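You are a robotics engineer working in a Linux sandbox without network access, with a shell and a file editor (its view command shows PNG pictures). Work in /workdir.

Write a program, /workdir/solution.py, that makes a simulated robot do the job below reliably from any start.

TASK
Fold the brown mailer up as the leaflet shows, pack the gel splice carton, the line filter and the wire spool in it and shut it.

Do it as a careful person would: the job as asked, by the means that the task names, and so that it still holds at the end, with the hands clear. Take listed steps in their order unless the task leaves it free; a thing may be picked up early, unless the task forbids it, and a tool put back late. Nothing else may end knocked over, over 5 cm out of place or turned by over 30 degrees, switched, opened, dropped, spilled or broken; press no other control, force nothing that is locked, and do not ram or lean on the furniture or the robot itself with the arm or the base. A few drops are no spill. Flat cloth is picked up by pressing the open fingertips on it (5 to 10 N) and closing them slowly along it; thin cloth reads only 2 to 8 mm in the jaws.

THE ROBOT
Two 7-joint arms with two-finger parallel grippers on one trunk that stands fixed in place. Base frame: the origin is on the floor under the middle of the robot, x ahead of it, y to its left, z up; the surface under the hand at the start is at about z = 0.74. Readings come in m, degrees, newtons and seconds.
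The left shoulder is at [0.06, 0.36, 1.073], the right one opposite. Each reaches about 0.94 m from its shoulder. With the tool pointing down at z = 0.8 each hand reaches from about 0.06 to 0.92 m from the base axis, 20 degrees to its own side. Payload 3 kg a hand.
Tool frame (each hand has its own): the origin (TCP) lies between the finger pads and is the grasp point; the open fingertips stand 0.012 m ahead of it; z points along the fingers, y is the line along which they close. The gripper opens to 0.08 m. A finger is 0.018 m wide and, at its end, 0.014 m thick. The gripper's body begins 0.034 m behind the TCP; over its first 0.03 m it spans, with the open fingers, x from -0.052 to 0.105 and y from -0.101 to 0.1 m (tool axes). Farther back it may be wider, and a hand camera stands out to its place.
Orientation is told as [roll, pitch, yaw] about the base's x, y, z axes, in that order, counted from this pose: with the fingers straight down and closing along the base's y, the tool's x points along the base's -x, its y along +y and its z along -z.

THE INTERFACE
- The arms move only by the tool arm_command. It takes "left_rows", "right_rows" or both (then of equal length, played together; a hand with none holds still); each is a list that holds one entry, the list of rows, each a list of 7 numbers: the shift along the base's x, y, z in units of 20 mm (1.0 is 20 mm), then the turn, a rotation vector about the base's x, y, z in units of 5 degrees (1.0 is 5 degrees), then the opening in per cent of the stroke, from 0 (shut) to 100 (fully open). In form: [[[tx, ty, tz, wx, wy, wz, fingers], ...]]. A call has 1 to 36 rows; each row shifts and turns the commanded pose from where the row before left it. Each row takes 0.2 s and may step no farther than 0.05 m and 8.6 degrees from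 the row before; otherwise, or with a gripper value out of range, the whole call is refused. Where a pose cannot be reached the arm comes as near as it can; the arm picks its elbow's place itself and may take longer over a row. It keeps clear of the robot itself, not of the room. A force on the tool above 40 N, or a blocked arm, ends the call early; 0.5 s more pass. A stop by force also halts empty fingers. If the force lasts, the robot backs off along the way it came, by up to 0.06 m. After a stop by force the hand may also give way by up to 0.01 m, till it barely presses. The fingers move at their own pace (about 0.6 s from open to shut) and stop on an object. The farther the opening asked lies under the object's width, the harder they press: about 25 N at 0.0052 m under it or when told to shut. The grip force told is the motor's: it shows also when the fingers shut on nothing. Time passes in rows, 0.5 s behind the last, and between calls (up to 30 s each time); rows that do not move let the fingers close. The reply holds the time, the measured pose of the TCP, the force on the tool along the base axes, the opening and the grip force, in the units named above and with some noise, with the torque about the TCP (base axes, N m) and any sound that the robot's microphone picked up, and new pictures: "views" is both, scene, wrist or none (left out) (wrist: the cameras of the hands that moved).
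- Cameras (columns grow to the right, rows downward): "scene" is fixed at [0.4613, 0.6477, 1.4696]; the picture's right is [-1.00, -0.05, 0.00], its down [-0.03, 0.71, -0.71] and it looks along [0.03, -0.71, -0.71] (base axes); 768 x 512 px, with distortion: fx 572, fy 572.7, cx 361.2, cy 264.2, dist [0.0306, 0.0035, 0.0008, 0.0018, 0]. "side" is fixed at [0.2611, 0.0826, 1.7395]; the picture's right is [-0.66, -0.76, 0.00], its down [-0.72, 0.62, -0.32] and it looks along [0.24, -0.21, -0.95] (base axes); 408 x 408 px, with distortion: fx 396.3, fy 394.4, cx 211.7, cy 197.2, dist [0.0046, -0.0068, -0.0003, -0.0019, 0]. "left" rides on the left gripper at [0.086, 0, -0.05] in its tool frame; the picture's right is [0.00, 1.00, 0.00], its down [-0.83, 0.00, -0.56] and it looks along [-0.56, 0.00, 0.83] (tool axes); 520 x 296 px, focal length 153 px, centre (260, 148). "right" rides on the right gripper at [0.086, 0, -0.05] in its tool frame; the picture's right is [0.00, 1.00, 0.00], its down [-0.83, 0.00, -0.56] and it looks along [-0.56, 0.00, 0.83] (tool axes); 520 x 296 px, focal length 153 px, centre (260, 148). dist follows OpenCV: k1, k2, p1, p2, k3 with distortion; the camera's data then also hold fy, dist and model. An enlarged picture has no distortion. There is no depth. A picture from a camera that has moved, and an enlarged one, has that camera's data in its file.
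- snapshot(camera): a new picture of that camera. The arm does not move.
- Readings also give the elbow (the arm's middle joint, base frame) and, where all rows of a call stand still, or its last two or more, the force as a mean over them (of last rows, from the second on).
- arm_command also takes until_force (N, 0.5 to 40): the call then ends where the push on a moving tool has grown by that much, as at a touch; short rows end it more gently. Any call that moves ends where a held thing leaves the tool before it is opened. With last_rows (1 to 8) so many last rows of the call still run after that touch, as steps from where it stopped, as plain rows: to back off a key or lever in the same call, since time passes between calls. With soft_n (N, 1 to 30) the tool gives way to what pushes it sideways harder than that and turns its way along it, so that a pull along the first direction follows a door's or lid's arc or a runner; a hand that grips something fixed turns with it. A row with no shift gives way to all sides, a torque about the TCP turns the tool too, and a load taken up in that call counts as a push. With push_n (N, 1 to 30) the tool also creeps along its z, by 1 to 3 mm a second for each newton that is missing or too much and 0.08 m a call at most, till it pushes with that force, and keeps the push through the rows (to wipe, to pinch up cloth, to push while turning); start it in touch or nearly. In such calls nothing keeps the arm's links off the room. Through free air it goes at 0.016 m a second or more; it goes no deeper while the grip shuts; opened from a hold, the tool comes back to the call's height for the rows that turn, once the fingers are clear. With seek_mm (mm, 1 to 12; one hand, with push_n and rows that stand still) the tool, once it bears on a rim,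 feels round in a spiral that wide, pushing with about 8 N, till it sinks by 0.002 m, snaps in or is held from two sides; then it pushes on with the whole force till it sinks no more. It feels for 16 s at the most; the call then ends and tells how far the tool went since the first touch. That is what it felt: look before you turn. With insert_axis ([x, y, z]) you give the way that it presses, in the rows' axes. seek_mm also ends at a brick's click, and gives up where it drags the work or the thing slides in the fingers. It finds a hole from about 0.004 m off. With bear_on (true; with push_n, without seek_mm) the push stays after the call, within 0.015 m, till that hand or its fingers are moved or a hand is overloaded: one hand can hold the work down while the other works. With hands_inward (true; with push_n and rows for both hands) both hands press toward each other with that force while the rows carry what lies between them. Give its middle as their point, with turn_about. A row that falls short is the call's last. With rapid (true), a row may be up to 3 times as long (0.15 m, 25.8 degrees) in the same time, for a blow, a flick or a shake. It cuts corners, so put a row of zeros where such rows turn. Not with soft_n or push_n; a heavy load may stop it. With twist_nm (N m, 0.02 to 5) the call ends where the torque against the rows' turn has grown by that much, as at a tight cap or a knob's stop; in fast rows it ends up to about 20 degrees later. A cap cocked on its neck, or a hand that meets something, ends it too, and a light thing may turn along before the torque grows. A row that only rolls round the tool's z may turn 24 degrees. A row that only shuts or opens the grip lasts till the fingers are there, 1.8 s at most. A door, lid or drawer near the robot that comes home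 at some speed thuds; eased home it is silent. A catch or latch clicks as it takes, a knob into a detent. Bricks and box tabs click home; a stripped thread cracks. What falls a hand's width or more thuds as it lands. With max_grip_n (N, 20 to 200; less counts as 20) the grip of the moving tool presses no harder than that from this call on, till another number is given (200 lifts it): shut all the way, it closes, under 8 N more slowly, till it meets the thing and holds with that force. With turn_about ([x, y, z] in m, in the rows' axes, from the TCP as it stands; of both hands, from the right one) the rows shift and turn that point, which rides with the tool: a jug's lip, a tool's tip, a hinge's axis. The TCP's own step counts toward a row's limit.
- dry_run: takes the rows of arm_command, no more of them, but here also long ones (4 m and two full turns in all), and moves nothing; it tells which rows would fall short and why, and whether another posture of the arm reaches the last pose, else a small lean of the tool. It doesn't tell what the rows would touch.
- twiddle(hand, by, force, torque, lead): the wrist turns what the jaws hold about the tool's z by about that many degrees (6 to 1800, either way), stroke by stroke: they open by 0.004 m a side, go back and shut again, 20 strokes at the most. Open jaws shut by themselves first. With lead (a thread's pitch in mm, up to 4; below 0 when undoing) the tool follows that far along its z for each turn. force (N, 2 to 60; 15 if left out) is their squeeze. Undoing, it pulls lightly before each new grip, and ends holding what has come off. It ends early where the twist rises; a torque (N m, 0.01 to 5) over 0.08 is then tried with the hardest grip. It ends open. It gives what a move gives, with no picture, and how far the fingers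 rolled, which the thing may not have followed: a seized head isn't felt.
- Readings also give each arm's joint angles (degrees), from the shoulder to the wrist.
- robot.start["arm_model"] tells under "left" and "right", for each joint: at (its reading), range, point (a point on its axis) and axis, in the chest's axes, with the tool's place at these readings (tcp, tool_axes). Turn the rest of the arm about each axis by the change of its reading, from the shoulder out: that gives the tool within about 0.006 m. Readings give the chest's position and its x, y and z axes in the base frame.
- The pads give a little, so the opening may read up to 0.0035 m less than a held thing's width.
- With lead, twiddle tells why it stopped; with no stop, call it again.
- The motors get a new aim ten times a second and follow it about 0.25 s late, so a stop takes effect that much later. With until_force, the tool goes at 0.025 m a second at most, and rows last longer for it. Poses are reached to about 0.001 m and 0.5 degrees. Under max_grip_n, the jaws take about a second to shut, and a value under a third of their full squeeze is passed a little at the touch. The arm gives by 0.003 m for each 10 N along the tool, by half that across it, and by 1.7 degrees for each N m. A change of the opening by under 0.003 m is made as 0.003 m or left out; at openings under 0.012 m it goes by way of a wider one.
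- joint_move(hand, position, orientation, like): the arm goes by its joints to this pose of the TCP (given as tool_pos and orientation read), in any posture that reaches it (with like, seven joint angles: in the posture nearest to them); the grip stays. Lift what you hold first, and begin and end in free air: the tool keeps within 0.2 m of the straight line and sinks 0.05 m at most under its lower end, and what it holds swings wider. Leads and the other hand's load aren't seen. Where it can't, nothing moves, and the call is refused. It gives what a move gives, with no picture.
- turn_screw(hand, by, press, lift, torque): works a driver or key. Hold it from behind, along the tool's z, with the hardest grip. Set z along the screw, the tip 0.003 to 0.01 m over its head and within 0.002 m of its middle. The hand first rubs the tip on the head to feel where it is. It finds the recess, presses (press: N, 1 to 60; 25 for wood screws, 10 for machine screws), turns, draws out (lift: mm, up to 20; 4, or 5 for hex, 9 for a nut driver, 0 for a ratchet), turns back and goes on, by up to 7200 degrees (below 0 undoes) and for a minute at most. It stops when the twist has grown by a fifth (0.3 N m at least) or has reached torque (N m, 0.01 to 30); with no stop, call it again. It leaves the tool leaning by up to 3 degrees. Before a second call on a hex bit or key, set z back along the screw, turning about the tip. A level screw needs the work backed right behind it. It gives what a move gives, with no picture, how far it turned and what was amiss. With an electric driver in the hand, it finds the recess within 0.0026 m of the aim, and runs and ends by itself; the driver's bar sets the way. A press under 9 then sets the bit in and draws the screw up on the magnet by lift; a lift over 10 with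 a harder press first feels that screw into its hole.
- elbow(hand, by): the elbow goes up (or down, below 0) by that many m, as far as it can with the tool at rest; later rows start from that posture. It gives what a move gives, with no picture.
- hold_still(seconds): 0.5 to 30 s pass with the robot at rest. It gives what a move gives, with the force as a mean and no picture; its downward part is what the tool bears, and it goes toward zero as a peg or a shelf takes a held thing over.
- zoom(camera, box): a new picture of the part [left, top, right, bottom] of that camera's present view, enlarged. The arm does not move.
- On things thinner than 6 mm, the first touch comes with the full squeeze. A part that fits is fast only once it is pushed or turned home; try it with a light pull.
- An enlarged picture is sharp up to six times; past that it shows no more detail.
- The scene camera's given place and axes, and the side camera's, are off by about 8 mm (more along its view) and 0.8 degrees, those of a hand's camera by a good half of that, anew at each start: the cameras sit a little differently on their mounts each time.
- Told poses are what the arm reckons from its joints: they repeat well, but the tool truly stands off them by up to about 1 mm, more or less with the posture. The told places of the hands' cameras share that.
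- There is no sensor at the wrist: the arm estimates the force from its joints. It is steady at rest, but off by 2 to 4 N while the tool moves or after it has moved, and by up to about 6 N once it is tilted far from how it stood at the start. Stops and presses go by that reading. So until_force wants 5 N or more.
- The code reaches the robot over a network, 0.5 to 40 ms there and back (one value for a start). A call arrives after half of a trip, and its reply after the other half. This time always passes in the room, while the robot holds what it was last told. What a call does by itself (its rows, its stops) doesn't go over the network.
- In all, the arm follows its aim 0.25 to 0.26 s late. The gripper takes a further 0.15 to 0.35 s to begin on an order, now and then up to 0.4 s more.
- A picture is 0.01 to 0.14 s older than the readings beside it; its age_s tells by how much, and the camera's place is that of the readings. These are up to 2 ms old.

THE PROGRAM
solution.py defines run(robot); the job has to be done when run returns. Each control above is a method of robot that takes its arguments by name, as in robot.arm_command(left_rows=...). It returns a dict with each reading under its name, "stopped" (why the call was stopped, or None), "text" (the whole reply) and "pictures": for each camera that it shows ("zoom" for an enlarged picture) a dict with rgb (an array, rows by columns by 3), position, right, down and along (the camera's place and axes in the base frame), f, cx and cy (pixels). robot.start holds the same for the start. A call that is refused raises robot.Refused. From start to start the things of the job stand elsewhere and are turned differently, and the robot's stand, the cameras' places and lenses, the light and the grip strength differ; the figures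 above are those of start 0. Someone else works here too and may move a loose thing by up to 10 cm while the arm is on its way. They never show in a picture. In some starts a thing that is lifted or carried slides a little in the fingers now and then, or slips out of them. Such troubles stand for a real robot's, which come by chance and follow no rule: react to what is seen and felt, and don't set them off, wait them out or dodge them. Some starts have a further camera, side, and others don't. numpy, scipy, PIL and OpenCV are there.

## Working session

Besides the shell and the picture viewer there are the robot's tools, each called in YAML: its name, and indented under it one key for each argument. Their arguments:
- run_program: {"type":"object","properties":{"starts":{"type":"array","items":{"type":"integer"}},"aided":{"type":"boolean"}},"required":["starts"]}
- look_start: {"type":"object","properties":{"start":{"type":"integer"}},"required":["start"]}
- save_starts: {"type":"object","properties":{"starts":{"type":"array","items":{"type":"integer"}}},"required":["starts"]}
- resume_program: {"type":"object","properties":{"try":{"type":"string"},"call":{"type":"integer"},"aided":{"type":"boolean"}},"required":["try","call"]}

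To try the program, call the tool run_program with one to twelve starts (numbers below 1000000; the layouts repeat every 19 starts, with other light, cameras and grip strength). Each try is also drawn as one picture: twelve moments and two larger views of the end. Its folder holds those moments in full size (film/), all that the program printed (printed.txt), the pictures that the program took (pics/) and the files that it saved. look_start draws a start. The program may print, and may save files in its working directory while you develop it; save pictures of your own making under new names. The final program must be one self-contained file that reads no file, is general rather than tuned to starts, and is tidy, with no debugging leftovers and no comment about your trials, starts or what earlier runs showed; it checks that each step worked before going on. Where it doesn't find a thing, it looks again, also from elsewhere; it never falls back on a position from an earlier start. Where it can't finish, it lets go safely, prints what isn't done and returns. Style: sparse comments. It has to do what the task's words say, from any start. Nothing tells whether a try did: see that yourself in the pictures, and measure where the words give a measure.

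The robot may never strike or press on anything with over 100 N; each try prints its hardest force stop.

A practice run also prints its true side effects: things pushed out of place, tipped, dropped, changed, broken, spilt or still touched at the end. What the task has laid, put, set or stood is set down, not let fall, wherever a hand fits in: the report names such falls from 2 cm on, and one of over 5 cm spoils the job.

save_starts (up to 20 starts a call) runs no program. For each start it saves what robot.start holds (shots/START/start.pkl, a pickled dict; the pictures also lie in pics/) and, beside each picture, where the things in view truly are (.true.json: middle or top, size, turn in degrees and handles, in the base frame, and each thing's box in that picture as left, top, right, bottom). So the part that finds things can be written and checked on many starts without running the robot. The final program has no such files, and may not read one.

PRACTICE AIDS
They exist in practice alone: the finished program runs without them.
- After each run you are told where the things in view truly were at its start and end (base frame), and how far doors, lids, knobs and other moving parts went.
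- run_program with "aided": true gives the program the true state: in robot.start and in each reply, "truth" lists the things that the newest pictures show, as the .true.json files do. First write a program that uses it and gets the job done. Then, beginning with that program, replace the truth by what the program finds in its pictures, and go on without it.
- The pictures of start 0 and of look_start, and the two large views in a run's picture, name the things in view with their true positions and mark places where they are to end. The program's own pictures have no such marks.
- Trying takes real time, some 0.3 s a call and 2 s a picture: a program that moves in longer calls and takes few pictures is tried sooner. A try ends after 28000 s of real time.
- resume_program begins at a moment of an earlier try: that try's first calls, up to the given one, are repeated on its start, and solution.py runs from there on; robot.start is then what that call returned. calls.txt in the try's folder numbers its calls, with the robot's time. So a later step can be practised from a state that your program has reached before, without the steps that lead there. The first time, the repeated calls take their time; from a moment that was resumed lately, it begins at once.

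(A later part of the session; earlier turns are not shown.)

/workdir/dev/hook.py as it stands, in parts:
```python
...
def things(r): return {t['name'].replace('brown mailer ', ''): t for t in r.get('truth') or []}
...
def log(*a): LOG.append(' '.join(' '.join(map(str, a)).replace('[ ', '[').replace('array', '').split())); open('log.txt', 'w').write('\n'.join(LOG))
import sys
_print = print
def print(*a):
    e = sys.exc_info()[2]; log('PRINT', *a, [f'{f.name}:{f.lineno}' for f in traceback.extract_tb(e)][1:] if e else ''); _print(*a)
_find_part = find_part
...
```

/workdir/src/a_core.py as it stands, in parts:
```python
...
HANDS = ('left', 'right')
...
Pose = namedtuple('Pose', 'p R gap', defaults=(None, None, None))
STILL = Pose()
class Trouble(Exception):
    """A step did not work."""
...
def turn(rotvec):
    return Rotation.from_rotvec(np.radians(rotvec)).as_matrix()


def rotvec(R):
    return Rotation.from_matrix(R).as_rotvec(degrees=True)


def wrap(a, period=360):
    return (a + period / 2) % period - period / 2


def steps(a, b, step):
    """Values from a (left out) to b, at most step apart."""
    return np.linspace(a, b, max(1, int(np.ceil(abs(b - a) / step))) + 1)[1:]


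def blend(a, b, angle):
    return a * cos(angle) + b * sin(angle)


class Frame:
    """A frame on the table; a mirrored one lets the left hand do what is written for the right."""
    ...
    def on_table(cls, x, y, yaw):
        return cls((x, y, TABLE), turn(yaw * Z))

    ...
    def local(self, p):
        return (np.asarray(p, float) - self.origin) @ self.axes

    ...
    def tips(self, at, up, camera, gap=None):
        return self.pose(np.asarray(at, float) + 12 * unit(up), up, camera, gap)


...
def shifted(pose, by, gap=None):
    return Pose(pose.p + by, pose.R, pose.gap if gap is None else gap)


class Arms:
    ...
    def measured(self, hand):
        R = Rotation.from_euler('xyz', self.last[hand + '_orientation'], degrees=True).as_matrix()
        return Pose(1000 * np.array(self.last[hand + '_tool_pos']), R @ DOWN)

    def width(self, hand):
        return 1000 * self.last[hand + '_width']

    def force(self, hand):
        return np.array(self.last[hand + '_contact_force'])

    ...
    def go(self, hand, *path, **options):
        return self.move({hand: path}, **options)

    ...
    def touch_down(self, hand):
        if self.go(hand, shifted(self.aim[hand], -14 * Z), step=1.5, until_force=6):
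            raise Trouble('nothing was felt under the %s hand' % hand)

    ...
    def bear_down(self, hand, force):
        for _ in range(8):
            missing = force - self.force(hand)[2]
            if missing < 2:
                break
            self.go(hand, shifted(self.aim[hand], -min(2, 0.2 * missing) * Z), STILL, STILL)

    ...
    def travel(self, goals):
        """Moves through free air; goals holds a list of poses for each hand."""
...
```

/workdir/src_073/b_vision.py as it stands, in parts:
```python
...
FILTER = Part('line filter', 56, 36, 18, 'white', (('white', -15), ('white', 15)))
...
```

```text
truly, parts that move: brown mailer front wall turns from 90 (shut) to 0 (open) degrees: 0 at the start, 0 to 0 on the way, 0 at the end; brown mailer right front ear turns from 90 (shut) to 0 (open) degrees: -0 at the start, -0 to -0 on the way, 0 at the end; brown mailer left front ear turns from 90 (shut) to 0 (open) degrees: -0 at the start, -0 to -0 on the way, 0 at the end; brown mailer left lid wing turns from 90 (shut) to 0 (open) degrees: 0 at the start, 0 to 0 on the way, 0 at the end; brown mailer right outer wall turns from 90 (shut) to 0 (open) degrees: -0 at the start, -0 to 0.1 on the way, 0.1 at the end; brown mailer tuck flap turns from 90 (shut) to 0 (open) degrees: -0 at the start, -0 to -0 on the way, 0 at the end; brown mailer right wall top turns from 90 (shut) to 0 (open) degrees: -0 at the start, -0.1 to -0 on the way, -0.1 at the end; brown mailer left outer wall turns from 90 (shut) to 0 (open) degrees: -0 at the start, -0 to -0 on the way, 0 at the end
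raise the front wall: a hand ran into something
raise the front wall: a hand ran into something
raise the front wall: a hand ran into something
raise the front wall: a hand ran into something
TROUBLE 113 Trouble('failed: raise the front wall') []

start 51: the program ran to its end; ended at 682 s after 366 calls; force stops 0; side effects: none; picture: runs/075_start51/film.png
truly, at the start (base frame, m): brown mailer middle [0.418, 0.014, 0.741], turned -123.0 degrees; gel splice carton middle [0.407, -0.345, 0.748], turned 72.0 degrees; brown mailer inside top [0.422, 0.012, 0.743], turned -123.0 degrees; line filter middle [0.496, -0.265, 0.749], turned 28.0 degrees; wire spool middle [0.519, 0.321, 0.748], turned 153.0 degrees; brown mailer left wall top middle [0.505, 0.148, 0.741], turned to -0.0 degrees (shut 90.0, open 0.0); brown mailer left inner wall middle [0.525, 0.178, 0.741], turned to -0.0 degrees (shut 90.0, open 0.0); brown mailer left outer wall middle [0.485, 0.117, 0.741], turned to -0.0 degrees (shut 90.0, open 0.0); brown mailer left back ear middle [0.547, 0.059, 0.741], turned to 0.0 degrees (shut 90.0, open 0.0); brown mailer left front ear middle [0.407, 0.15, 0.741], turned to -0.0 degrees (shut 90.0, open 0.0); brown mailer left lid wing middle [0.615, 0.008, 0.741], turned to 0.0 degrees (shut 90.0, open 0.0); brown mailer back wall middle [0.49, -0.032, 0.741], turned to -0.0 degrees (shut 90.0, open 0.0); brown mailer front wall middle [0.347, 0.061, 0.741], turned to 0.0 degrees (shut 90.0, open 0.0); brown mailer lid middle [0.56, -0.078, 0.741], turned to -0.0 degrees (shut 90.0, open 0.0); brown mailer right lid wing middle [0.504, -0.162, 0.741], turned to 0.0 degrees (shut 90.0, open 0.0); leaflet middle [0.804, -0.035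, 0.873], turned -82.0 degrees
truly, at the end (base frame, m): brown mailer middle [0.373, 0.0, 0.741], turned -88.0 degrees; gel splice carton middle [0.377, -0.023, 0.751], turned 3.0 degrees; brown mailer inside top [0.377, 0.0, 0.743], turned -88.0 degrees; line filter middle [0.374, 0.026, 0.752], turned 2.0 degrees; wire spool middle [0.371, -0.022, 0.768], turned -174.0 degrees; brown mailer left wall top middle [0.37, 0.085, 0.808], turned to 91.4 degrees (shut 90.0, open 0.0); brown mailer lid middle [0.374, 0.0, 0.806], turned to 91.5 degrees (shut 90.0, open 0.0); brown mailer left lid wing middle [0.372, 0.074, 0.782], turned to 97.3 degrees (shut 90.0, open 0.0); brown mailer left inner wall middle [0.37, 0.081, 0.776], turned to 87.9 degrees (shut 90.0, open 0.0); brown mailer left outer wall middle [0.37, 0.088, 0.775], turned to 89.6 degrees (shut 90.0, open 0.0); brown mailer left back ear middle [0.398, 0.086, 0.773], turned to 89.5 degrees (shut 90.0, open 0.0); brown mailer left front ear middle [0.341, 0.084, 0.774], turned to 89.4 degrees (shut 90.0, open 0.0); brown mailer back wall middle [0.424, 0.002, 0.775], turned to 91.0 degrees (shut 90.0, open 0.0); brown mailer right wall top middle [0.377, -0.085, 0.808], turned to 93.3 degrees (shut 90.0, open 0.0); brown mailer tuck flap middle [0.325, -0.002, 0.774], turned to 88.1 degrees (shut 90.0, open 0.0); brown mailer front wall middle [0.322, -0.002, 0.775], turned to 89.3 degrees (shut 90.0, open 0.0)
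truly, parts that move: brown mailer left wall top turns from 90 (shut) to 0 (open) degrees: -0 at the start, -0 to 97.9 on the way, 91.4 at the end; brown mailer left inner wall turns from 90 (shut) to 0 (open) degrees: -0 at the start, -0 to 111.1 on the way, 87.9 at the end; brown mailer left outer wall turns from 90 (shut) to 0 (open) degrees: -0 at the start, -0 to 90.4 on the way, 89.6 at the end; brown mailer left back ear turns from 90 (shut) to 0 (open) degrees: 0 at the start, 0 to 154.9 on the way, 89.5 at the end; brown mailer left front ear turns from 90 (shut) to 0 (open) degrees: -0 at the start, -16.5 to 160.1 on the way, 89.4 at the end; brown mailer left lid wing turns from 90 (shut) to 0 (open) degrees: 0 at the start, -0.5 to 162.9 on the way, 97.3 at the end; brown mailer back wall turns from 90 (shut) to 0 (open) degrees: -0 at the start, -0.1 to 91.1 on the way, 91 at the end; brown mailer front wall turns from 90 (shut) to 0 (open) degrees: 0 at the start, 0 to 142.4 on the way, 89.3 at the end
DONE
```

```bash
cd /workdir; dev/sum 75 | cut -c1-170; dev/lg 75 start50 | cut -c1-200
```

```text
== start39 push1 park1 front=85/84 t188 DONE
   ! 46 row 4 (left hand): the force on the tool passed its limit at 40
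PRINT raise the front wall: a hand ran into something ['front:1371', 'place_blank:1007', 'drag:1034', 'go:180', 'move:175']
   ! 59 row 2 (left hand): the force on the tool passed its limit at 40
PRINT raise the front wall: a hand ran into something ['front:1371', 'place_blank:1007', 'drag:1034', 'go:180', 'move:175']
   ! 73 row 3 (left hand): the force on the tool passed its limit at 40
PRINT raise the front wall: a hand ran into something ['front:1371', 'place_blank:1007', 'drag:1034', 'go:180', 'move:175']
PRINT shut the lid: the lid fold does not hold ['shut:1432', 'expect:745']
== start40 push5 park3 front=83/84 t322 DONE
   ! 94 row 25 (left hand): the force on the tool passed its limit at 4
PRINT raise the front wall: a hand ran into something ['front:1371', 'place_blank:1005', 'push:1544', 'push:1021', 'go:180', 'move:175']
   ! 131 row 9 (left hand): the force on the tool passed its limit at 40
PRINT raise the front wall: a hand ran into something ['front:1371', 'place_blank:1007', 'drag:1034', 'go:180', 'move:175']
== start41 push5 park1 front=85/85 t268 DONE
   ! 89 row 5 (right hand): the force on the tool passed its limit at 4
PRINT raise the front wall: a hand ran into something ['front:1371', 'place_blank:1007', 'drag:1034', 'go:180', 'move:175']
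PRINT fold in the right ears: the right back ear fold does not hold ['ears:1388', 'expect:745']
== start42 push1 park1 front=85/85 t158 DONE
PRINT pack the line filter: the line filter is not in the mailer ['pack:1419']
== start43 push2 park2 front=83/83 t177 DONE
   ! 55 row 5 (right hand): the force on the tool passed its limit at 4
PRINT raise the front wall: a hand ran into something ['front:1371', 'place_blank:1007', 'drag:1034', 'go:180', 'move:175']
== start44 push6 park2 front=85/84 t342 DONE
   ! 118 row 8 (left hand): the force on the tool passed its limit at 40
PRINT raise the front wall: a hand ran into something ['front:1371', 'place_blank:1007', 'drag:1034', 'go:180', 'move:175']
   ! 132 row 8 (left hand): the force on the tool passed its limit at 40
PRINT raise the front wall: a hand ran into something ['front:1371', 'place_blank:1007', 'drag:1034', 'go:180', 'move:175']
   ! 145 row 7 (left hand): the force on the tool passed its limit at 40
PRINT raise the front wall: a hand ran into something ['front:1371', 'place_blank:1007', 'drag:1034', 'go:180', 'move:175']
== start45 push3 park2 front=84/84 t248 TROUBLE 528 Trouble('failed: shut the lid') []
   ! 82 row 10 (left hand): the force on the tool passed its limit at 4
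PRINT raise the front wall: a hand ran into something ['front:1371', 'place_blank:1007', 'drag:1034', 'go:180', 'move:175']
   ! 95 row 8 (left hand): the force on the tool passed its limit at 40
PRINT raise the front wall: a hand ran into something ['front:1371', 'place_blank:1007', 'drag:1034', 'go:180', 'move:175']
   ! 109 row 3 (left hand): the force on the tool passed its limit at 40
PRINT raise the front wall: a hand ran into something ['front:1371', 'place_blank:1007', 'drag:1034', 'go:180', 'move:175']
   ! 438 row 1 (right hand): the force on the tool passed its limit at 4
PRINT shut the lid: a hand ran into something ['shut:1431', 'shut_lid:1356', 'insist:185', 'go:180', 'move:175']
PRINT shut the lid: the lid fold does not hold ['shut:1432', 'expect:745']
   ! 488 row 23 (right hand): the force on the tool passed its limit at 
PRINT shut the lid: a hand ran into something ['shut:1431', 'shut_lid:1354', 'go:180', 'move:175']
PRINT shut the lid: the lid fold does not hold ['shut:1432', 'expect:745']
== start46 push0 park1 front=85/84 t118 DONE
== start47 push1 park1 front=85/84 t171 DONE
   ! 48 row 5 (right hand): the force on the tool passed its limit at 4
PRINT raise the front wall: a hand ran into something ['front:1371', 'place_blank:1007', 'drag:1034', 'go:180', 'move:175']
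== start48 push2 park2 front=85/85 t185 DONE
   ! 78 row 7 (left hand): the force on the tool passed its limit at 40
PRINT raise the front wall: a hand ran into something ['front:1371', 'place_blank:1007', 'drag:1034', 'go:180', 'move:175']
== start50 push5 park3   TROUBLE 113 Trouble('failed: raise the front wall') []
   ! 60 row 8 (right hand): the force on the tool passed its limit at 4
PRINT raise the front wall: a hand ran into something ['front:1371', 'place_blank:1005', 'push:1544', 'push:1021', 'go:180', 'move:175']
   ! 90 row 19 (right hand): the force on the tool passed its limit at 
PRINT raise the front wall: a hand ran into something ['front:1371', 'place_blank:1005', 'push:1544', 'push:1021', 'go:180', 'move:175']
   ! 100 row 5 (right hand): the force on the tool passed its limit at 4
PRINT raise the front wall: a hand ran into something ['front:1371', 'place_blank:1005', 'push:1544', 'push:1021', 'go:180', 'move:175']
   ! 110 row 4 (right hand): the force on the tool passed its limit at 4
PRINT raise the front wall: a hand ran into something ['front:1371', 'place_blank:1005', 'push:1544', 'push:1021', 'go:180', 'move:175']
== start51 push1 park0 front=85/84 t126 DONE
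runs/075_start50
13 spot gel splice carton [693. -290.5] 0.89 [-3. -0.5]
13 spot line filter [552. -293.5] 0.83 [-3. 0.5]
13 spot wire spool [604. 260.7] 0.97 [-2. 0.7]
table (-332, 404) 335.2 (1+101j) 104.77413690111035
## 14 find the mailer and the parts -> 0 t22
16 spot line filter [553.2 -295.5] 0.8 [-1.8 -1.5]
27 spot line filter [595.7 -360.3] 0.82 [-2.3 -0.3]
park line filter [295. 218.7] [359.7 261.3]
30 seen [-42. 217.8] -121.7 a0.98 m0 err [0.5 0.9] 0.1
32 spot wire spool [606. 259.5] 1.02 [-0. -0.5]
43 spot wire spool [685.2 313.7] 1.04 [-0.8 0.7]
park wire spool [-260.1 270.2] [-314.5 349.2]
45 seen [-42.3 218. ] -121.7 a0.98 m9 err [0.5 0.6] 0.2
push left (-209+86j) (-9+170j) -93
54 seen [-2.6 181.7] -94.7 a0.99 m33 err [0. -0.2] 0.1
push right (231+71j) (-34+221j) -50
   ! 60 row 8 (right hand): the force on the tool passed its limit at 4
PRINT raise the front wall: a hand ran into something ['front:1371', 'place_blank:1005', 'push:1544', 'push:1021', 'go:180', 'move:175']
66 seen [-5.4 183.8] -93.8 a0.99 m30 err [-1.1 -0.1] -0.9
68 spot gel splice carton [694.2 -289.3] 0.9 [-1.8 0.7]
79 spot gel splice carton [722.7 -328.6] 0.93 [-3.3 0.4]
park gel splice carton [288.4 359.7] [327.8 388.2]
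joint_move 81 right [14.7, -19.5, -13.2, 153.7, -6.3, 45.4, -38.3] [4.3, -19.3, -2.6, 153.9, -1.4, 45.3, -42.2]
83 seen [-5.4 182.9] -93.3 a0.98 m75 err [-0.2 0. ] -0.4
push right (231+78j) (-19+222j) -48
   ! 90 row 19 (right hand): the force on the tool passed its limit at 
PRINT raise the front wall: a hand ran into something ['front:1371', 'place_blank:1005', 'push:1544', 'push:1021', 'go:180', 'move:175']
95 seen [-6.8 193. ] -85.5 a0.99 m36 err [-0.2 0.7] -0.6
push right (242+121j) (-40+226j) -45
   ! 100 row 5 (right hand): the force on the tool passed its limit at 4
PRINT raise the front wall: a hand ran into something ['front:1371', 'place_blank:1005', 'push:1544', 'push:1021', 'go:180', 'move:175']
105 seen [-6.9 192.3] -85.6 a0.99 m30 err [0.5 0.5] -0.7
push right (241+120j) (-40+225j) -45
   ! 110 row 4 (right hand): the force on the tool passed its limit at 4
PRINT raise the front wall: a hand ran into something ['front:1371', 'place_blank:1005', 'push:1544', 'push:1021', 'go:180', 'move:175']
TROUBLE 113 Trouble('failed: raise the front wall') []
```

```bash
cd /workdir; ls runs/075_start50/film runs/075_start50/pics | tr '\n' ' '; grep -n "^(\(5[5-9]\|60\|9[6-9]\|10[0-9]\|110\)," runs/075_start50/joints.txt | cut -c1-220
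```

```text
runs/075_start50/film: 00_0s.png 01_13s.png 02_31s.png 03_44s.png 04_56s.png 05_78s.png 06_89s.png 07_107s.png 08_118s.png 09_133s.png 10_161s.png 11_174s.png  runs/075_start50/pics: 000_left.json 000_left.png 000_right.json 000_right.png 000_scene.json 000_scene.png 000_side.json 000_side.png 002_zoom.json 002_zoom.png 003_zoom.json 003_zoom.png 007_zoom.json 007_zoom.png 009_zoom.json 009_zoom.png 013_zoom.json 013_zoom.png 016_zoom.json 016_zoom.png 020_zoom.json 020_zoom.png 033_zoom.json 033_zoom.png 037_zoom.json 037_zoom.png 039_zoom.json 039_zoom.png 053_zoom.json 053_zoom.png 055_zoom.json 055_zoom.png 067_zoom.json 067_zoom.png 082_zoom.json 082_zoom.png 084_zoom.json 084_zoom.png 097_zoom.json 097_zoom.png 103_zoom.json 103_zoom.png 117_zoom.json 117_zoom.png 129_zoom.json 129_zoom.png 41:(55, ['push', 'use', 'retire', 'over', 'travel', 'move'], [17.0, -18.0, -4.3, 152.6, -1.8, 45.1, -30.8], [14.1, -15.8, -6.7, 150.7, -2.8, 44.8, -35.4])
42:(56, ['front', 'place_blank', 'push', 'push', 'travel', 'move'], [17.0, -18.0, -4.2, 152.6, -1.9, 45.2, -30.6], [17.3, 13.6, 2.0, 159.5, -3.8, 7.0, 22.9])
43:(57, ['front', 'place_blank', 'push', 'push', 'go', 'move'], [17.0, -17.9, -4.2, 152.6, -1.9, 45.2, -30.6], [18.2, 17.7, 1.0, 158.5, -4.3, 4.0, 23.3])
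44:(58, ['front', 'place_blank', 'push', 'push', 'go', 'move'], [17.0, -17.9, -4.2, 152.6, -1.9, 45.2, -30.6], [18.4, 19.1, 0.6, 158.1, -4.4, 2.9, 23.4])
45:(59, ['front', 'place_blank', 'push', 'push', 'go', 'move'], [17.0, -17.9, -4.2, 152.5, -1.9, 45.2, -30.6], [18.6, 20.2, 0.4, 157.9, -4.4, 2.0, 23.4])
46:(60, ['front', 'place_blank', 'push', 'push', 'go', 'move'], [17.0, -17.9, -4.2, 152.6, -1.9, 45.2, -30.6], [17.3, 21.0, 0.7, 155.5, -4.5, 3.5, 22.4])
74:(96, ['front', 'place_blank', 'push', 'push', 'travel', 'move'], [15.3, -17.5, -2.7, 152.2, -1.5, 45.2, -31.2], [10.8, 17.3, 4.3, 151.8, -5.8, 11.1, 20.6])
75:(97, ['front', 'place_blank', 'push', 'push', 'go', 'move'], [15.3, -17.5, -2.7, 152.2, -1.5, 45.2, -31.2], [11.7, 20.8, 3.3, 150.9, -6.5, 8.6, 21.1])
76:(98, ['front', 'place_blank', 'push', 'push', 'go', 'move'], [15.3, -17.5, -2.7, 152.2, -1.5, 45.2, -31.2], [12.1, 22.2, 2.8, 150.5, -6.7, 7.5, 21.3])
77:(99, ['front', 'place_blank', 'push', 'push', 'go', 'move'], [15.3, -17.5, -2.7, 152.2, -1.5, 45.2, -31.2], [12.3, 23.1, 2.5, 150.2, -6.9, 6.9, 21.5])
78:(100, ['front', 'place_blank', 'push', 'push', 'go', 'move'], [15.3, -17.5, -2.7, 152.2, -1.5, 45.2, -31.2], [12.1, 23.6, 2.7, 148.8, -6.7, 7.8, 21.2])
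79:(101, ['run', 'attempt', 'recover', 'release', 'go', 'move'], [15.3, -17.5, -2.7, 152.2, -1.5, 45.2, -31.2], [9.4, 12.1, 6.1, 151.6, -3.8, 16.5, 19.0])
80:(103, ['recover', 'release', 'retire', 'over', 'travel', 'move'], [15.3, -17.5, -2.7, 152.2, -1.5, 45.2, -31.2], [1.5, -16.5, 0.3, 151.3, 0.2, 45.1, -43.4])
81:(104, ['attempt', 'recover', 'locate', 'look', 'travel', 'move'], [15.3, -17.5, -2.7, 152.2, -1.5, 45.2, -31.2], [15.2, 0.7, 10.1, 128.8, -0.2, 50.7, -64.6])
82:(106, ['front', 'place_blank', 'push', 'push', 'travel', 'move'], [15.3, -17.5, -2.6, 152.2, -1.5, 45.2, -31.1], [14.2, 17.0, 1.8, 152.0, -2.8, 11.4, 19.0])
83:(107, ['front', 'place_blank', 'push', 'push', 'go', 'move'], [15.3, -17.5, -2.7, 152.2, -1.5, 45.2, -31.2], [14.7, 20.6, 1.3, 151.1, -3.2, 8.6, 19.2])
84:(108, ['front', 'place_blank', 'push', 'push', 'go', 'move'], [15.3, -17.5, -2.7, 152.2, -1.5, 45.2, -31.2], [14.8, 21.9, 1.1, 150.8, -3.3, 7.6, 19.2])
85:(109, ['front', 'place_blank', 'push', 'push', 'go', 'move'], [15.3, -17.5, -2.7, 152.2, -1.5, 45.2, -31.2], [14.9, 22.9, 1.0, 150.5, -3.4, 6.9, 19.2])
86:(110, ['front', 'place_blank', 'push', 'push', 'go', 'move'], [15.3, -17.5, -2.7, 152.2, -1.5, 45.2, -31.2], [14.6, 23.4, 1.1, 149.3, -3.3, 7.7, 19.0])
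```

View /workdir/runs/075_start50/film.png

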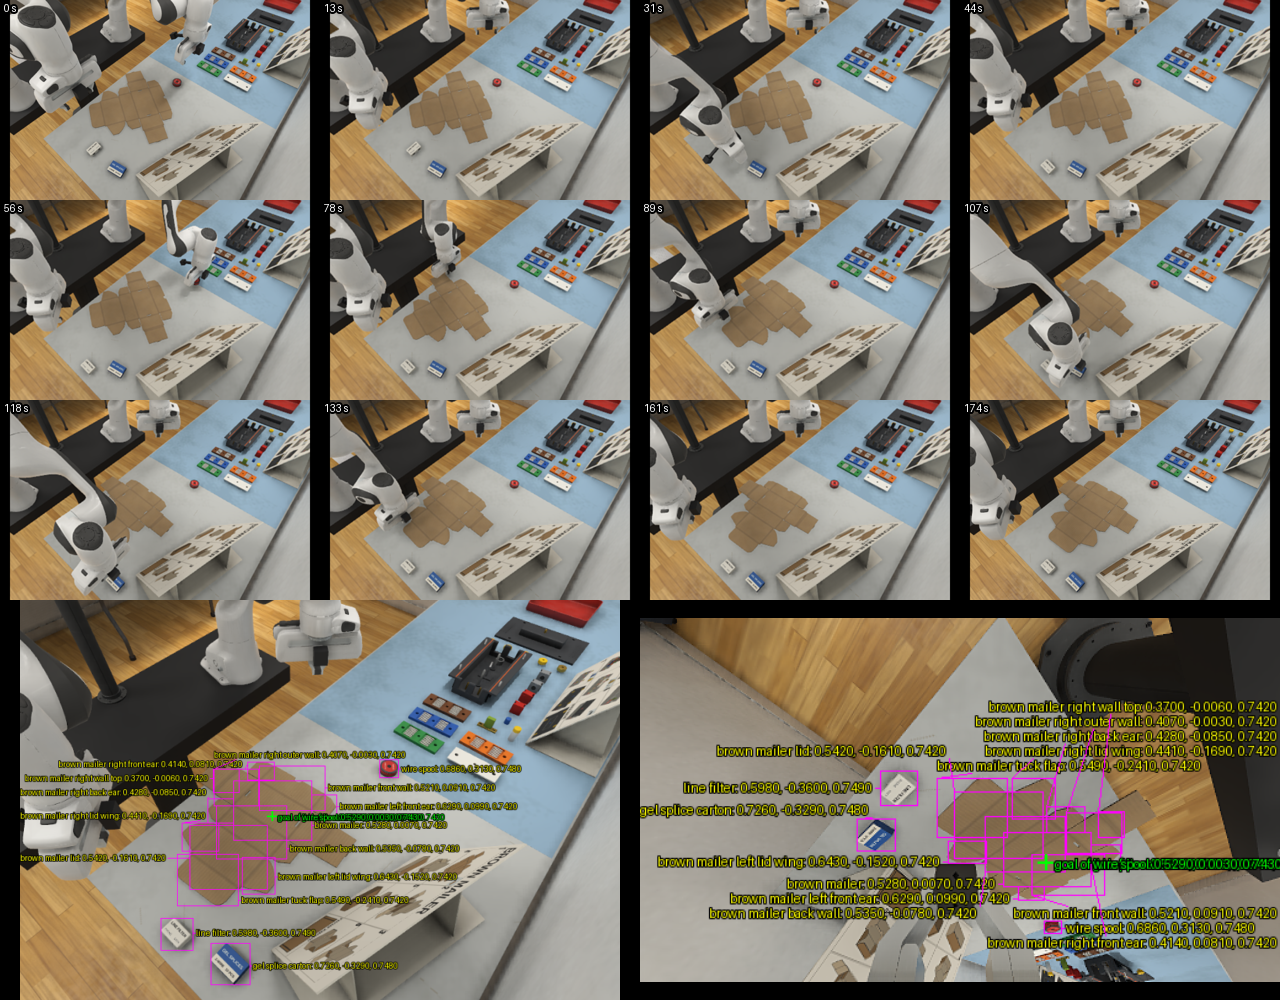

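```bash
cd /workdir; cat > dev/exp.py <<'EOF'

def exp(j, arms):
    j.robot.n = 109
    arms.aim = {h: arms.measured(h)._replace(gap=0) for h in HANDS}
    frame = j.table.frame
    hand = 'right'
    def show(n):
        T = things(j.robot.snapshot(camera='scene')); b = T.get('brown mailer')
        m = arms.measured(hand); log(n, j.robot.n, frame.local(m.p), 'aim', frame.local(arms.aim[hand].p), 'F', arms.force(hand) @ frame.axes, 'T', arms.last[hand + '_ft_torque'], (arms.last['stopped'] or '')[:50],
            b and (frame.local(np.array(b['centre']) * 1000), b['yaw'], b.get('tilt')), {k: (v['now'], v['centre'][2]) for k, v in T.items() if k.startswith('right') and 'wall' in k})
    show('start')
    try:
        for i in range(14):
            arms.go(hand, shifted(arms.aim[hand], 1.5 * frame.axes[:, 1]), step=2); show('step')
            if np.linalg.norm(arms.force(hand)) > 25: break
    except Trouble:
        show('trouble')
    j.robot.zoom(camera='right', box=[160, 80, 360, 280]); j.robot.zoom(camera='left', box=[110, 0, 410, 296])
    raise Trouble('end')
EOF
EXP=1 dev/mk 0 0 75 14 50
```

```text
(no output)
```

resume_program:
  try: "075_start50"
  call: 109
  aided: true

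```text
start 50: the program ran to its end; ended at 180 s after 31 calls; force stops 3, the hardest at 40 N; side effects: none; picture: runs/076_start50/film.png
truly, at the start (base frame, m): brown mailer middle [0.554, 0.042, 0.741], turned 148.0 degrees; gel splice carton middle [0.696, -0.29, 0.748], turned 11.0 degrees; brown mailer inside top [0.552, 0.039, 0.743], turned 148.0 degrees; line filter middle [0.555, -0.294, 0.749], turned 88.0 degrees; wire spool middle [0.606, 0.26, 0.748], turned -86.0 degrees; brown mailer front wall middle [0.598, 0.114, 0.741], turned to 0.0 degrees (shut 90.0, open 0.0); brown mailer right front ear middle [0.506, 0.17, 0.741], turned to -0.0 degrees (shut 90.0, open 0.0); brown mailer left front ear middle [0.689, 0.057, 0.741], turned to -0.0 degrees (shut 90.0, open 0.0); splice tray middle [0.685, 0.475, 0.745], turned -1.0 degrees; brown mailer left lid wing middle [0.552, -0.154, 0.741], turned to 0.0 degrees (shut 90.0, open 0.0); brown mailer right outer wall middle [0.45, 0.106, 0.741], turned to -0.0 degrees (shut 90.0, open 0.0); brown mailer tuck flap middle [0.423, -0.169, 0.741], turned to -0.0 degrees (shut 90.0, open 0.0); brown mailer right wall top middle [0.419, 0.126, 0.741], turned to -0.0 degrees (shut 90.0, open 0.0); brown mailer left outer wall middle [0.658, -0.022, 0.741], turned to -0.0 degrees (shut 90.0, open 0.0); brown mailer lid middle [0.465, -0.101, 0.741], turned to -0.0 degrees (shut 90.0, open 0.0); brown mailer right inner wall middle [0.388, 0.144, 0.741], turned to -0.0 degrees (shut 90.0, open 0.0)
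truly, at the end (base frame, m): brown mailer middle [0.53, 0.008, 0.741], turned -174.0 degrees; gel splice carton middle [0.726, -0.329, 0.748], turned 0.0 degrees; brown mailer inside top [0.531, 0.004, 0.743], turned -174.0 degrees; line filter middle [0.598, -0.36, 0.749], turned -1.0 degrees; wire spool middle [0.686, 0.313, 0.748], turned -56.0 degrees; brown mailer right lid wing middle [0.448, -0.171, 0.742], turned to 0.0 degrees (shut 90.0, open 0.0); brown mailer tuck flap middle [0.558, -0.239, 0.742], turned to 0.0 degrees (shut 90.0, open 0.0); brown mailer lid middle [0.549, -0.16, 0.742], turned to -0.0 degrees (shut 90.0, open 0.0); brown mailer right back ear middle [0.433, -0.087, 0.742], turned to 0.0 degrees (shut 90.0, open 0.0); brown mailer back wall middle [0.54, -0.077, 0.742], turned to 0.0 degrees (shut 90.0, open 0.0); brown mailer left lid wing middle [0.65, -0.148, 0.742], turned to 0.0 degrees (shut 90.0, open 0.0); brown mailer right outer wall middle [0.409, -0.006, 0.742], turned to 0.1 degrees (shut 90.0, open 0.0); brown mailer left back ear middle [0.647, -0.063, 0.742], turned to 0.0 degrees (shut 90.0, open 0.0); brown mailer right wall top middle [0.372, -0.01, 0.742], turned to -0.1 degrees (shut 90.0, open 0.0); brown mailer right inner wall middle [0.337, -0.014, 0.742], turned to -0.2 degrees (shut 90.0, open 0.0); brown mailer front wall middle [0.521, 0.092, 0.742], turned to 0.0 degrees (shut 90.0, open 0.0)
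truly, parts that move: brown mailer front wall turns from 90 (shut) to 0 (open) degrees: 0 at the start, 0 to 0 on the way, 0 at the end; brown mailer right front ear turns from 90 (shut) to 0 (open) degrees: -0 at the start, -0 to -0 on the way, 0 at the end; brown mailer left front ear turns from 90 (shut) to 0 (open) degrees: -0 at the start, -0 to -0 on the way, 0 at the end; brown mailer left lid wing turns from 90 (shut) to 0 (open) degrees: 0 at the start, 0 to 0 on the way, 0 at the end; brown mailer right outer wall turns from 90 (shut) to 0 (open) degrees: -0 at the start, -0 to 0.1 on the way, 0.1 at the end; brown mailer tuck flap turns from 90 (shut) to 0 (open) degrees: -0 at the start, -0 to -0 on the way, 0 at the end; brown mailer right wall top turns from 90 (shut) to 0 (open) degrees: -0 at the start, -0.1 to -0 on the way, -0.1 at the end; brown mailer left outer wall turns from 90 (shut) to 0 (open) degrees: -0 at the start, -0 to -0 on the way, 0 at the end
TROUBLE 140 Trouble('end') ['exp:1607']
```

```bash
cd /workdir; dev/lg 76 | cut -c1-330; ls runs/076*/pics | tail
```

```text
runs/076_start50
start 110 [242.1 120.2 12.6] aim [242.1 120.2 12.6] F [-0.5 -0.9 0.8] T [0.03, -0.06, 0.2] (([-7.4, 192.8, 2. ]), -175.0, 0) {'right outer wall': (0.1, 0.742), 'right wall top': (-0.1, 0.742), 'right inner wall': (-0.2, 0.742)}
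step 112 [242.2 122. 12.7] aim [242.1 121.7 12.6] F [-1.1 -1. -0.7] T [-0.07, -0.12, 0.06] (([-7.4, 192.8, 2. ]), -175.0, 0) {'right outer wall': (0.1, 0.742), 'right wall top': (-0.1, 0.742), 'right inner wall': (-0.2, 0.742)}
step 114 [242.2 123.9 12.8] aim [242.1 123.2 12.6] F [-0.8 -0.8 -0.4] T [-0.09, -0.07, 0.05] (([-7.4, 192.8, 2. ]), -175.0, 0) {'right outer wall': (0.1, 0.742), 'right wall top': (-0.1, 0.742), 'right inner wall': (-0.2, 0.742)}
step 116 [242.1 125.2 12.8] aim [242.1 124.7 12.6] F [-0.4 -0.3 0.4] T [-0.07, 0.01, 0.11] (([-7.4, 192.8, 2. ]), -175.0, 0) {'right outer wall': (0.1, 0.742), 'right wall top': (-0.1, 0.742), 'right inner wall': (-0.2, 0.742)}
step 118 [241.5 126. 13. ] aim [242.1 126.2 12.6] F [-0.7 -0.9 -0.2] T [-0.14, -0.07, 0.08] (([-7.4, 192.8, 2. ]), -175.0, 0) {'right outer wall': (0.1, 0.742), 'right wall top': (-0.1, 0.742), 'right inner wall': (-0.2, 0.742)}
step 120 [242. 127.7 12.8] aim [242.1 127.7 12.6] F [-0.4 -1.2 0.2] T [-0.09, -0.06, 0.06] (([-7.4, 192.8, 2. ]), -175.0, 0) {'right outer wall': (0.1, 0.742), 'right wall top': (-0.1, 0.742), 'right inner wall': (-0.2, 0.742)}
step 122 [242.1 128.8 12.8] aim [242.1 129.2 12.6] F [-0.9 -0.8 0.2] T [-0.08, 0.0, 0.02] (([-7.4, 192.8, 2. ]), -175.0, 0) {'right outer wall': (0.1, 0.742), 'right wall top': (-0.1, 0.742), 'right inner wall': (-0.2, 0.742)}
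step 124 [242. 130.8 13. ] aim [242.1 130.7 12.6] F [-0.5 -0.4 -0.1] T [-0.07, 0.03, 0.02] (([-7.4, 192.8, 2. ]), -175.0, 0) {'right outer wall': (0.1, 0.742), 'right wall top': (-0.1, 0.742), 'right inner wall': (-0.2, 0.742)}
step 126 [242.1 132.3 12.9] aim [242.1 132.2 12.6] F [-0.7 -1.4 -0.8] T [-0.05, -0.04, -0.02] (([-7.4, 193.8, 2. ]), -175.0, 0) {'right outer wall': (0.1, 0.742), 'right wall top': (-0.1, 0.742), 'right inner wall': (-0.2, 0.742)}
step 128 [242.2 133.7 12.9] aim [242.1 133.7 12.6] F [-0.6 -0.4 -0.2] T [-0.05, 0.04, 0.0] (([-7.4, 193.8, 2. ]), -175.0, 0) {'right outer wall': (0.1, 0.742), 'right wall top': (-0.1, 0.742), 'right inner wall': (-0.2, 0.742)}
step 130 [242.3 135.4 13.1] aim [242.1 135.2 12.6] F [-0.4 -1.5 -0.5] T [-0.02, -0.06, 0.02] (([-7.4, 193.8, 2. ]), -175.0, 0) {'right outer wall': (0.1, 0.742), 'right wall top': (-0.1, 0.742), 'right inner wall': (-0.2, 0.742)}
step 132 [242.3 137.1 12.8] aim [242.1 136.7 12.6] F [0.1 0. -0.2] T [-0.05, 0.09, 0.03] (([-7.4, 194.8, 1. ]), -174.0, 0) {'right outer wall': (0.1, 0.742), 'right wall top': (-0.1, 0.742), 'right inner wall': (-0.2, 0.742)}
step 134 [242.4 138.6 12.7] aim [242.1 138.2 12.6] F [0.4 -0.8 -1.3] T [-0.03, 0.01, 0.02] (([-7.4, 194.8, 1. ]), -174.0, 0) {'right outer wall': (0.1, 0.742), 'right wall top': (-0.1, 0.742), 'right inner wall': (-0.2, 0.742)}
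step 136 [241.6 139.2 12.6] aim [242.1 139.7 12.6] F [-0.5 -0.9 -1.2] T [-0.12, -0.03, 0.05] (([-8.4, 194.8, 1. ]), -174.0, 0) {'right outer wall': (0.1, 0.742), 'right wall top': (-0.1, 0.742), 'right inner wall': (-0.2, 0.742)}
step 138 [242.1 140.7 12.8] aim [242.1 141.2 12.6] F [-0.1 -1.7 2.3] T [-0.13, 0.06, 0.05] (([-8.4, 194.8, 1. ]), -174.0, 0) {'right outer wall': (0.1, 0.742), 'right wall top': (-0.1, 0.742), 'right inner wall': (-0.2, 0.742)}
TROUBLE 140 Trouble('end') ['exp:1607']
160_scene.json
160_scene.png
162_scene.json
162_scene.png
164_scene.json
164_scene.png
165_zoom.json
165_zoom.png
166_zoom.json
166_zoom.png
```

```bash
cd /workdir; cat > dev/exp.py <<'EOF'

def exp(j, arms):
    j.robot.n = 109
    arms.aim = {h: arms.measured(h)._replace(gap=0) for h in HANDS}
    frame = j.table.frame
    hand = 'right'
    def show(n):
        T = things(j.robot.snapshot(camera='scene')); b = T.get('brown mailer')
        m = arms.measured(hand); log(n, j.robot.n, frame.local(m.p), 'aim', frame.local(arms.aim[hand].p), 'F', arms.force(hand) @ frame.axes, (arms.last['stopped'] or '')[11:70],
            b and (frame.local(np.array(b['centre']) * 1000), b['yaw']))
    a = arms.aim[hand]; y = frame.axes[:, 1]
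    def back(z, d=0):
        arms.go(hand, shifted(arms.aim[hand], 15 * Z), step=10); arms.travel({hand: [shifted(a, 15 * Z + d * y)]}); arms.go(hand, shifted(a, z * Z + d * y), step=2)
    for z, d0, d1 in ((0, 0, -25), (5, 0, 30), (1, 0, 20), (0, 10, 30), (0, 20, 40), (-0.4, 0, -25), (-0.8, 0, -25)):
        back(z, d0); show('at %s' % z)
        try: arms.go(hand, *[shifted(a, z * Z + d * y) for d in (d0, *steps(d0, d0 + 9 * np.sign(d1), 5), *steps(d0 + 9 * np.sign(d1), d1, 2))], step=5, until_force=14)
        except Trouble: pass
        show('  end')
    raise Trouble('end')
EOF
EXP=1 dev/mk 0 0 75 14 50
```

```text
(no output)
```

resume_program:
  try: "075_start50"
  call: 109
  aided: true

```text
start 50: the program ran to its end; ended at 215 s after 44 calls; force stops 2, the hardest at 40 N; side effects: none; picture: runs/077_start50/film.png
truly, at the start (base frame, m): brown mailer middle [0.554, 0.042, 0.741], turned 148.0 degrees; gel splice carton middle [0.696, -0.29, 0.748], turned 11.0 degrees; brown mailer inside top [0.552, 0.039, 0.743], turned 148.0 degrees; line filter middle [0.555, -0.294, 0.749], turned 88.0 degrees; wire spool middle [0.606, 0.26, 0.748], turned -86.0 degrees; brown mailer front wall middle [0.598, 0.114, 0.741], turned to 0.0 degrees (shut 90.0, open 0.0); brown mailer right front ear middle [0.506, 0.17, 0.741], turned to -0.0 degrees (shut 90.0, open 0.0); brown mailer left front ear middle [0.689, 0.057, 0.741], turned to -0.0 degrees (shut 90.0, open 0.0); splice tray middle [0.685, 0.475, 0.745], turned -1.0 degrees; brown mailer left lid wing middle [0.552, -0.154, 0.741], turned to 0.0 degrees (shut 90.0, open 0.0); brown mailer right outer wall middle [0.45, 0.106, 0.741], turned to -0.0 degrees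 (shut 90.0, open 0.0); brown mailer tuck flap middle [0.423, -0.169, 0.741], turned to -0.0 degrees (shut 90.0, open 0.0); brown mailer right wall top middle [0.419, 0.126, 0.741], turned to -0.0 degrees (shut 90.0, open 0.0); brown mailer left outer wall middle [0.658, -0.022, 0.741], turned to -0.0 degrees (shut 90.0, open 0.0); brown mailer lid middle [0.465, -0.101, 0.741], turned to -0.0 degrees (shut 90.0, open 0.0); brown mailer right inner wall middle [0.388, 0.144, 0.741], turned to -0.0 degrees (shut 90.0, open 0.0)
truly, at the end (base frame, m): brown mailer middle [0.533, 0.009, 0.742], turned -172.0 degrees; gel splice carton middle [0.726, -0.329, 0.748], turned 0.0 degrees; brown mailer inside top [0.533, 0.005, 0.743], turned -172.0 degrees; line filter middle [0.598, -0.36, 0.749], turned -1.0 degrees; wire spool middle [0.686, 0.313, 0.748], turned -56.0 degrees; brown mailer right lid wing middle [0.456, -0.172, 0.742], turned to 0.0 degrees (shut 90.0, open 0.0); brown mailer tuck flap middle [0.568, -0.236, 0.742], turned to 0.0 degrees (shut 90.0, open 0.0); brown mailer lid middle [0.557, -0.158, 0.742], turned to -0.0 degrees (shut 90.0, open 0.0); brown mailer right back ear middle [0.438, -0.089, 0.742], turned to 0.0 degrees (shut 90.0, open 0.0); brown mailer back wall middle [0.545, -0.075, 0.742], turned to 0.0 degrees (shut 90.0, open 0.0); brown mailer right outer wall middle [0.412, -0.008, 0.742], turned to 0.1 degrees (shut 90.0, open 0.0); brown mailer right wall top middle [0.375, -0.014, 0.742], turned to -0.1 degrees (shut 90.0, open 0.0); brown mailer right inner wall middle [0.34, -0.019, 0.742], turned to -0.2 degrees (shut 90.0, open 0.0); brown mailer left lid wing middle [0.657, -0.142, 0.742], turned to 0.0 degrees (shut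 90.0, open 0.0); brown mailer left back ear middle [0.651, -0.058, 0.742], turned to 0.0 degrees (shut 90.0, open 0.0); brown mailer front wall middle [0.52, 0.093, 0.742], turned to 0.0 degrees (shut 90.0, open 0.0)
truly, parts that move: brown mailer front wall turns from 90 (shut) to 0 (open) degrees: 0 at the start, 0 to 0 on the way, 0 at the end; brown mailer right front ear turns from 90 (shut) to 0 (open) degrees: -0 at the start, -0 to -0 on the way, -0 at the end; brown mailer left front ear turns from 90 (shut) to 0 (open) degrees: -0 at the start, -0 to -0 on the way, -0 at the end; brown mailer left lid wing turns from 90 (shut) to 0 (open) degrees: 0 at the start, 0 to 0 on the way, 0 at the end; brown mailer right outer wall turns from 90 (shut) to 0 (open) degrees: -0 at the start, -0 to 0.1 on the way, 0.1 at the end; brown mailer tuck flap turns from 90 (shut) to 0 (open) degrees: -0 at the start, -0 to -0 on the way, 0 at the end; brown mailer right wall top turns from 90 (shut) to 0 (open) degrees: -0 at the start, -0.1 to -0 on the way, -0.1 at the end; brown mailer left outer wall turns from 90 (shut) to 0 (open) degrees: -0 at the start, -0 to -0 on the way, -0 at the end
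TROUBLE 153 Trouble('end') ['exp:1607']
```

```bash
cd /workdir; dev/lg 77 | cut -c1-330
```

```text
runs/077_start50
at 0 113 [241.8 120.7 12.7] aim [242.1 120.2 12.6] F [-0.6 -1.3 1.7] (([-7.4, 192.8, 2. ]), -175.0)
end 115 [242.1 95. 12.8] aim [242.1 95.2 12.6] F [-1.7 -1. 0.4] (([-7.4, 192.8, 2. ]), -175.0)
at 5 119 [242.2 120.2 17.5] aim [242.1 120.2 17.6] F [-1.1 -0.2 -0.1] (([-7.4, 192.8, 2. ]), -175.0)
end 121 [241.5 150. 17.4] aim [242.1 150.2 17.6] F [-1.2 -0.2 -0.7] (([-7.4, 192.8, 2. ]), -175.0)
at 1 125 [242.1 120.4 13.1] aim [242.1 120.2 13.6] F [-0.8 -1.7 0.3] (([-7.4, 192.8, 2. ]), -175.0)
end 127 [242.1 140.3 13.3] aim [242.1 140.2 13.6] F [-0.7 -1. 0.2] (([-8.4, 194.8, 2. ]), -174.0)
at 0 131 [242.4 129.9 12.7] aim [242.1 130.2 12.6] F [-0.5 -1.8 2.4] (([-8.4, 194.8, 2. ]), -174.0)
   ! 132 row 4 (right hand): the force on the tool passed its limit at 4
end 133 [241.3 133.7 12.8] aim [241.5 133.7 13.1] F [-1.6 -0.1 -0.9] row 4 (right hand): the force on the tool passed its limit (([-8.4, 194.8, 2. ]), -174.0)
at 0 138 [242.5 140.6 12.6] aim [242.1 140.2 12.6] F [-2.2 -0.7 0. ] (([-8.4, 194.8, 1. ]), -174.0)
   ! 139 row 5 (right hand): the force on the tool passed its limit at 4
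end 140 [242.8 150.4 12.6] aim [243. 150.6 12.8] F [-1.5 -0.8 -0.8] row 5 (right hand): the force on the tool passed its limit (([-9.5, 197.8, 2. ]), -172.0)
at -0.4 145 [242.5 119.7 12.7] aim [242.1 120.2 12.2] F [-0.4 0.4 0.7] (([-9.5, 197.8, 2. ]), -172.0)
end 147 [242.4 95.1 12.8] aim [242.1 95.2 12.2] F [-0.4 -0.2 0.4] (([-9.5, 197.8, 2. ]), -172.0)
at -0.8 151 [242.6 120.1 12.6] aim [242.1 120.2 11.8] F [-1.2 -2.3 3. ] (([-9.5, 197.8, 2. ]), -172.0)
end 153 [242.3 95.8 12.7] aim [242.1 95.2 11.8] F [-0.7 1.3 3.2] (([-9.5, 197.8, 2. ]), -172.0)
TROUBLE 153 Trouble('end') ['exp:1607']
```

```bash
cd /workdir; cat > dev/exp.py <<'EOF'

def exp(j, arms):
    j.robot.n = 49
    arms.aim = {h: arms.measured(h)._replace(gap=min(80, arms.width(h))) for h in HANDS}
    frame = j.table.frame
    j.places[FILTER] = Frame.on_table(485.6, -358.4, 0)
    def true():
        b = things(j.robot.snapshot(camera='side')).get('brown mailer') or things(j.robot.snapshot(camera='scene')).get('brown mailer')
        return Frame.on_table(1000 * b['centre'][0], 1000 * b['centre'][1], b['yaw'])
    hand = 'right'
    box = true()
    for step, force, lean in ((1, 10, 0), (2, 10, 0), (1, 20, 0), (2, 10, 20), (1, 6, 0)):
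        for dx, dy, da in ((-20, 15, 0), (20, -15, 6), (0, 15, -6), (0, -15, 0)):
            goal = Frame(box.origin + frame.axes @ [dx, dy, 0], box.axes @ turn(da * Z))
            up = blend(Z, Y, lean * np.sign(dy))
            start, end = (b.tips(30 * Y + 11 * Z, up, -Y, 70) for b in (box, goal))
            arms.travel({hand: [shifted(start, 20 * Z)]})
            arms.go(hand, shifted(start, 3 * (lean > 0) * Z), step=10)
            try:
                arms.touch_down(hand); arms.bear_down(hand, force)
                p, R, _ = arms.aim[hand]
                ok = arms.go(hand, Pose(p + (end.p - start.p), turn(rotvec(end.R @ start.R.T)) @ R), STILL, step=step, swing=step / 2, until_force=22)
            except Trouble as e: ok = str(e)
            f = arms.force(hand) @ frame.axes
            arms.go(hand, shifted(arms.aim[hand], 20 * Z), step=15)
            new = true(); log('RES', step, force, lean, (dx, dy, da), ok, f, ((new.origin - box.origin) @ frame.axes)[:2], wrap(new.yaw - box.yaw), frame.local(new.origin)[:2]); box = new
    raise Trouble('end')
EOF
EXP=1 dev/mk 0 0 73 14 33
```

```text
(no output)
```

resume_program:
  try: "073_start33"
  call: 49
  aided: true

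```text
start 33: the program ran to its end; ended at 149 s after 58 calls; force stops 3, the hardest at 40 N; side effects: none; picture: runs/078_start33/film.png
truly, at the start (base frame, m): brown mailer middle [0.374, -0.009, 0.741], turned -117.0 degrees; gel splice carton middle [0.594, -0.246, 0.748], turned -158.0 degrees; brown mailer inside top [0.378, -0.011, 0.743], turned -117.0 degrees; line filter middle [0.365, -0.26, 0.749], turned -3.0 degrees; wire spool middle [0.487, 0.262, 0.748], turned -69.0 degrees; brown mailer right lid wing middle [0.477, -0.176, 0.741], turned to 0.0 degrees (shut 90.0, open 0.0); brown mailer tuck flap middle [0.595, -0.122, 0.741], turned to -0.0 degrees (shut 90.0, open 0.0); brown mailer right back ear middle [0.399, -0.143, 0.741], turned to 0.0 degrees (shut 90.0, open 0.0); brown mailer lid middle [0.524, -0.086, 0.741], turned to -0.0 degrees (shut 90.0, open 0.0); brown mailer back wall middle [0.45, -0.048, 0.741], turned to -0.0 degrees (shut 90.0, open 0.0); leaflet middle [0.789, 0.083, 0.873], turned -85.0 degrees; brown mailer right outer wall middle [0.318, -0.117, 0.741], turned to -0.0 degrees (shut 90.0, open 0.0); brown mailer right wall top middle [0.302, -0.15, 0.741], turned to -0.0 degrees (shut 90.0, open 0.0); brown mailer right inner wall middle [0.285, -0.182, 0.741], turned to -0.0 degrees (shut 90.0, open 0.0); brown mailer left lid wing middle [0.57, 0.005, 0.741], turned to 0.0 degrees (shut 90.0, open 0.0); brown mailer left inner wall middle [0.463, 0.164, 0.741], turned to -0.0 degrees (shut 90.0, open 0.0)
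truly, at the end (base frame, m): brown mailer middle [0.317, -0.018, 0.741], turned -91.0 degrees; gel splice carton middle [0.594, -0.246, 0.748], turned -158.0 degrees; brown mailer inside top [0.321, -0.018, 0.743], turned -91.0 degrees; line filter middle [0.486, -0.358, 0.749], turned 0.0 degrees; wire spool middle [0.487, 0.262, 0.748], turned -69.0 degrees; brown mailer back wall middle [0.403, -0.019, 0.741], turned to -0.0 degrees (shut 90.0, open 0.0); brown mailer front wall middle [0.233, -0.017, 0.742], turned to 0.0 degrees (shut 90.0, open 0.0); brown mailer right back ear middle [0.399, -0.127, 0.742], turned to 0.1 degrees (shut 90.0, open 0.0); brown mailer right outer wall middle [0.316, -0.14, 0.742], turned to 0.0 degrees (shut 90.0, open 0.0); brown mailer left back ear middle [0.402, 0.088, 0.742], turned to 0.2 degrees (shut 90.0, open 0.0); brown mailer left outer wall middle [0.319, 0.104, 0.742], turned to 0.0 degrees (shut 90.0, open 0.0); brown mailer lid middle [0.486, -0.021, 0.741], turned to 0.0 degrees (shut 90.0, open 0.0); brown mailer right front ear middle [0.232, -0.125, 0.742], turned to 0.0 degrees (shut 90.0, open 0.0); brown mailer right wall top middle [0.315, -0.177, 0.742], turned to 0.0 degrees (shut 90.0, open 0.0); brown mailer left front ear middle [0.235, 0.09, 0.742], turned to 0.0 degrees (shut 90.0, open 0.0); brown mailer left wall top middle [0.32, 0.141, 0.742], turned to 0.0 degrees (shut 90.0, open 0.0)
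truly, parts that move: brown mailer right lid wing turns from 90 (shut) to 0 (open) degrees: 0 at the start, 0 to 0 on the way, 0 at the end; brown mailer tuck flap turns from 90 (shut) to 0 (open) degrees: -0 at the start, -0 to -0 on the way, -0 at the end; brown mailer right back ear turns from 90 (shut) to 0 (open) degrees: 0 at the start, 0 to 0.1 on the way, 0.1 at the end; brown mailer lid turns from 90 (shut) to 0 (open) degrees: -0 at the start, -0 to -0 on the way, 0 at the end; brown mailer back wall turns from 90 (shut) to 0 (open) degrees: -0 at the start, -0 to -0 on the way, -0 at the end; brown mailer right outer wall turns from 90 (shut) to 0 (open) degrees: -0 at the start, -0 to 0.3 on the way, 0 at the end; brown mailer right wall top turns from 90 (shut) to 0 (open) degrees: -0 at the start, -0 to -0 on the way, 0 at the end; brown mailer right inner wall turns from 90 (shut) to 0 (open) degrees: -0 at the start, -0 to -0 on the way, -0 at the end
TROUBLE 107 Trouble('a hand ran into something') ['exp:1613', 'go:180', 'move:175']
```

```bash
cd /workdir; dev/lg 78 | grep -v "changed by" | cut -c1-230
```

```text
runs/078_start33
RES 1 10 0 (-20, 15, 0) False [0. -2.7 0.1] [-1. 1.] 0.0 [12.9 98.2]
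   ! 68 row 4 (right hand): the force on the tool passed its limit at 4
RES 1 10 0 (20, -15, 6) a hand ran into something [0.1 -1.5 -1.6] [0. -1.] 0.0 [12.9 97.2]
   ! 77 row 7 (right hand): the force on the tool passed its limit at 4
RES 1 10 0 (0, 15, -6) a hand ran into something [2.4 -1.9 0.4] [-1. 3.] -1.0 [11.9 100.2]
RES 1 10 0 (0, -15, 0) True [-2.9 2.2 8.2] [ 0. -10.] 0.0 [11.9 90.2]
RES 2 10 0 (-20, 15, 0) False [1.6 -2.4 1.2] [-2. 1.] 0.0 [9.9 91.2]
   ! 107 row 1 (right hand): the force on the tool passed its limit at 4
TROUBLE 107 Trouble('a hand ran into something') ['exp:1613', 'go:180', 'move:175']
```

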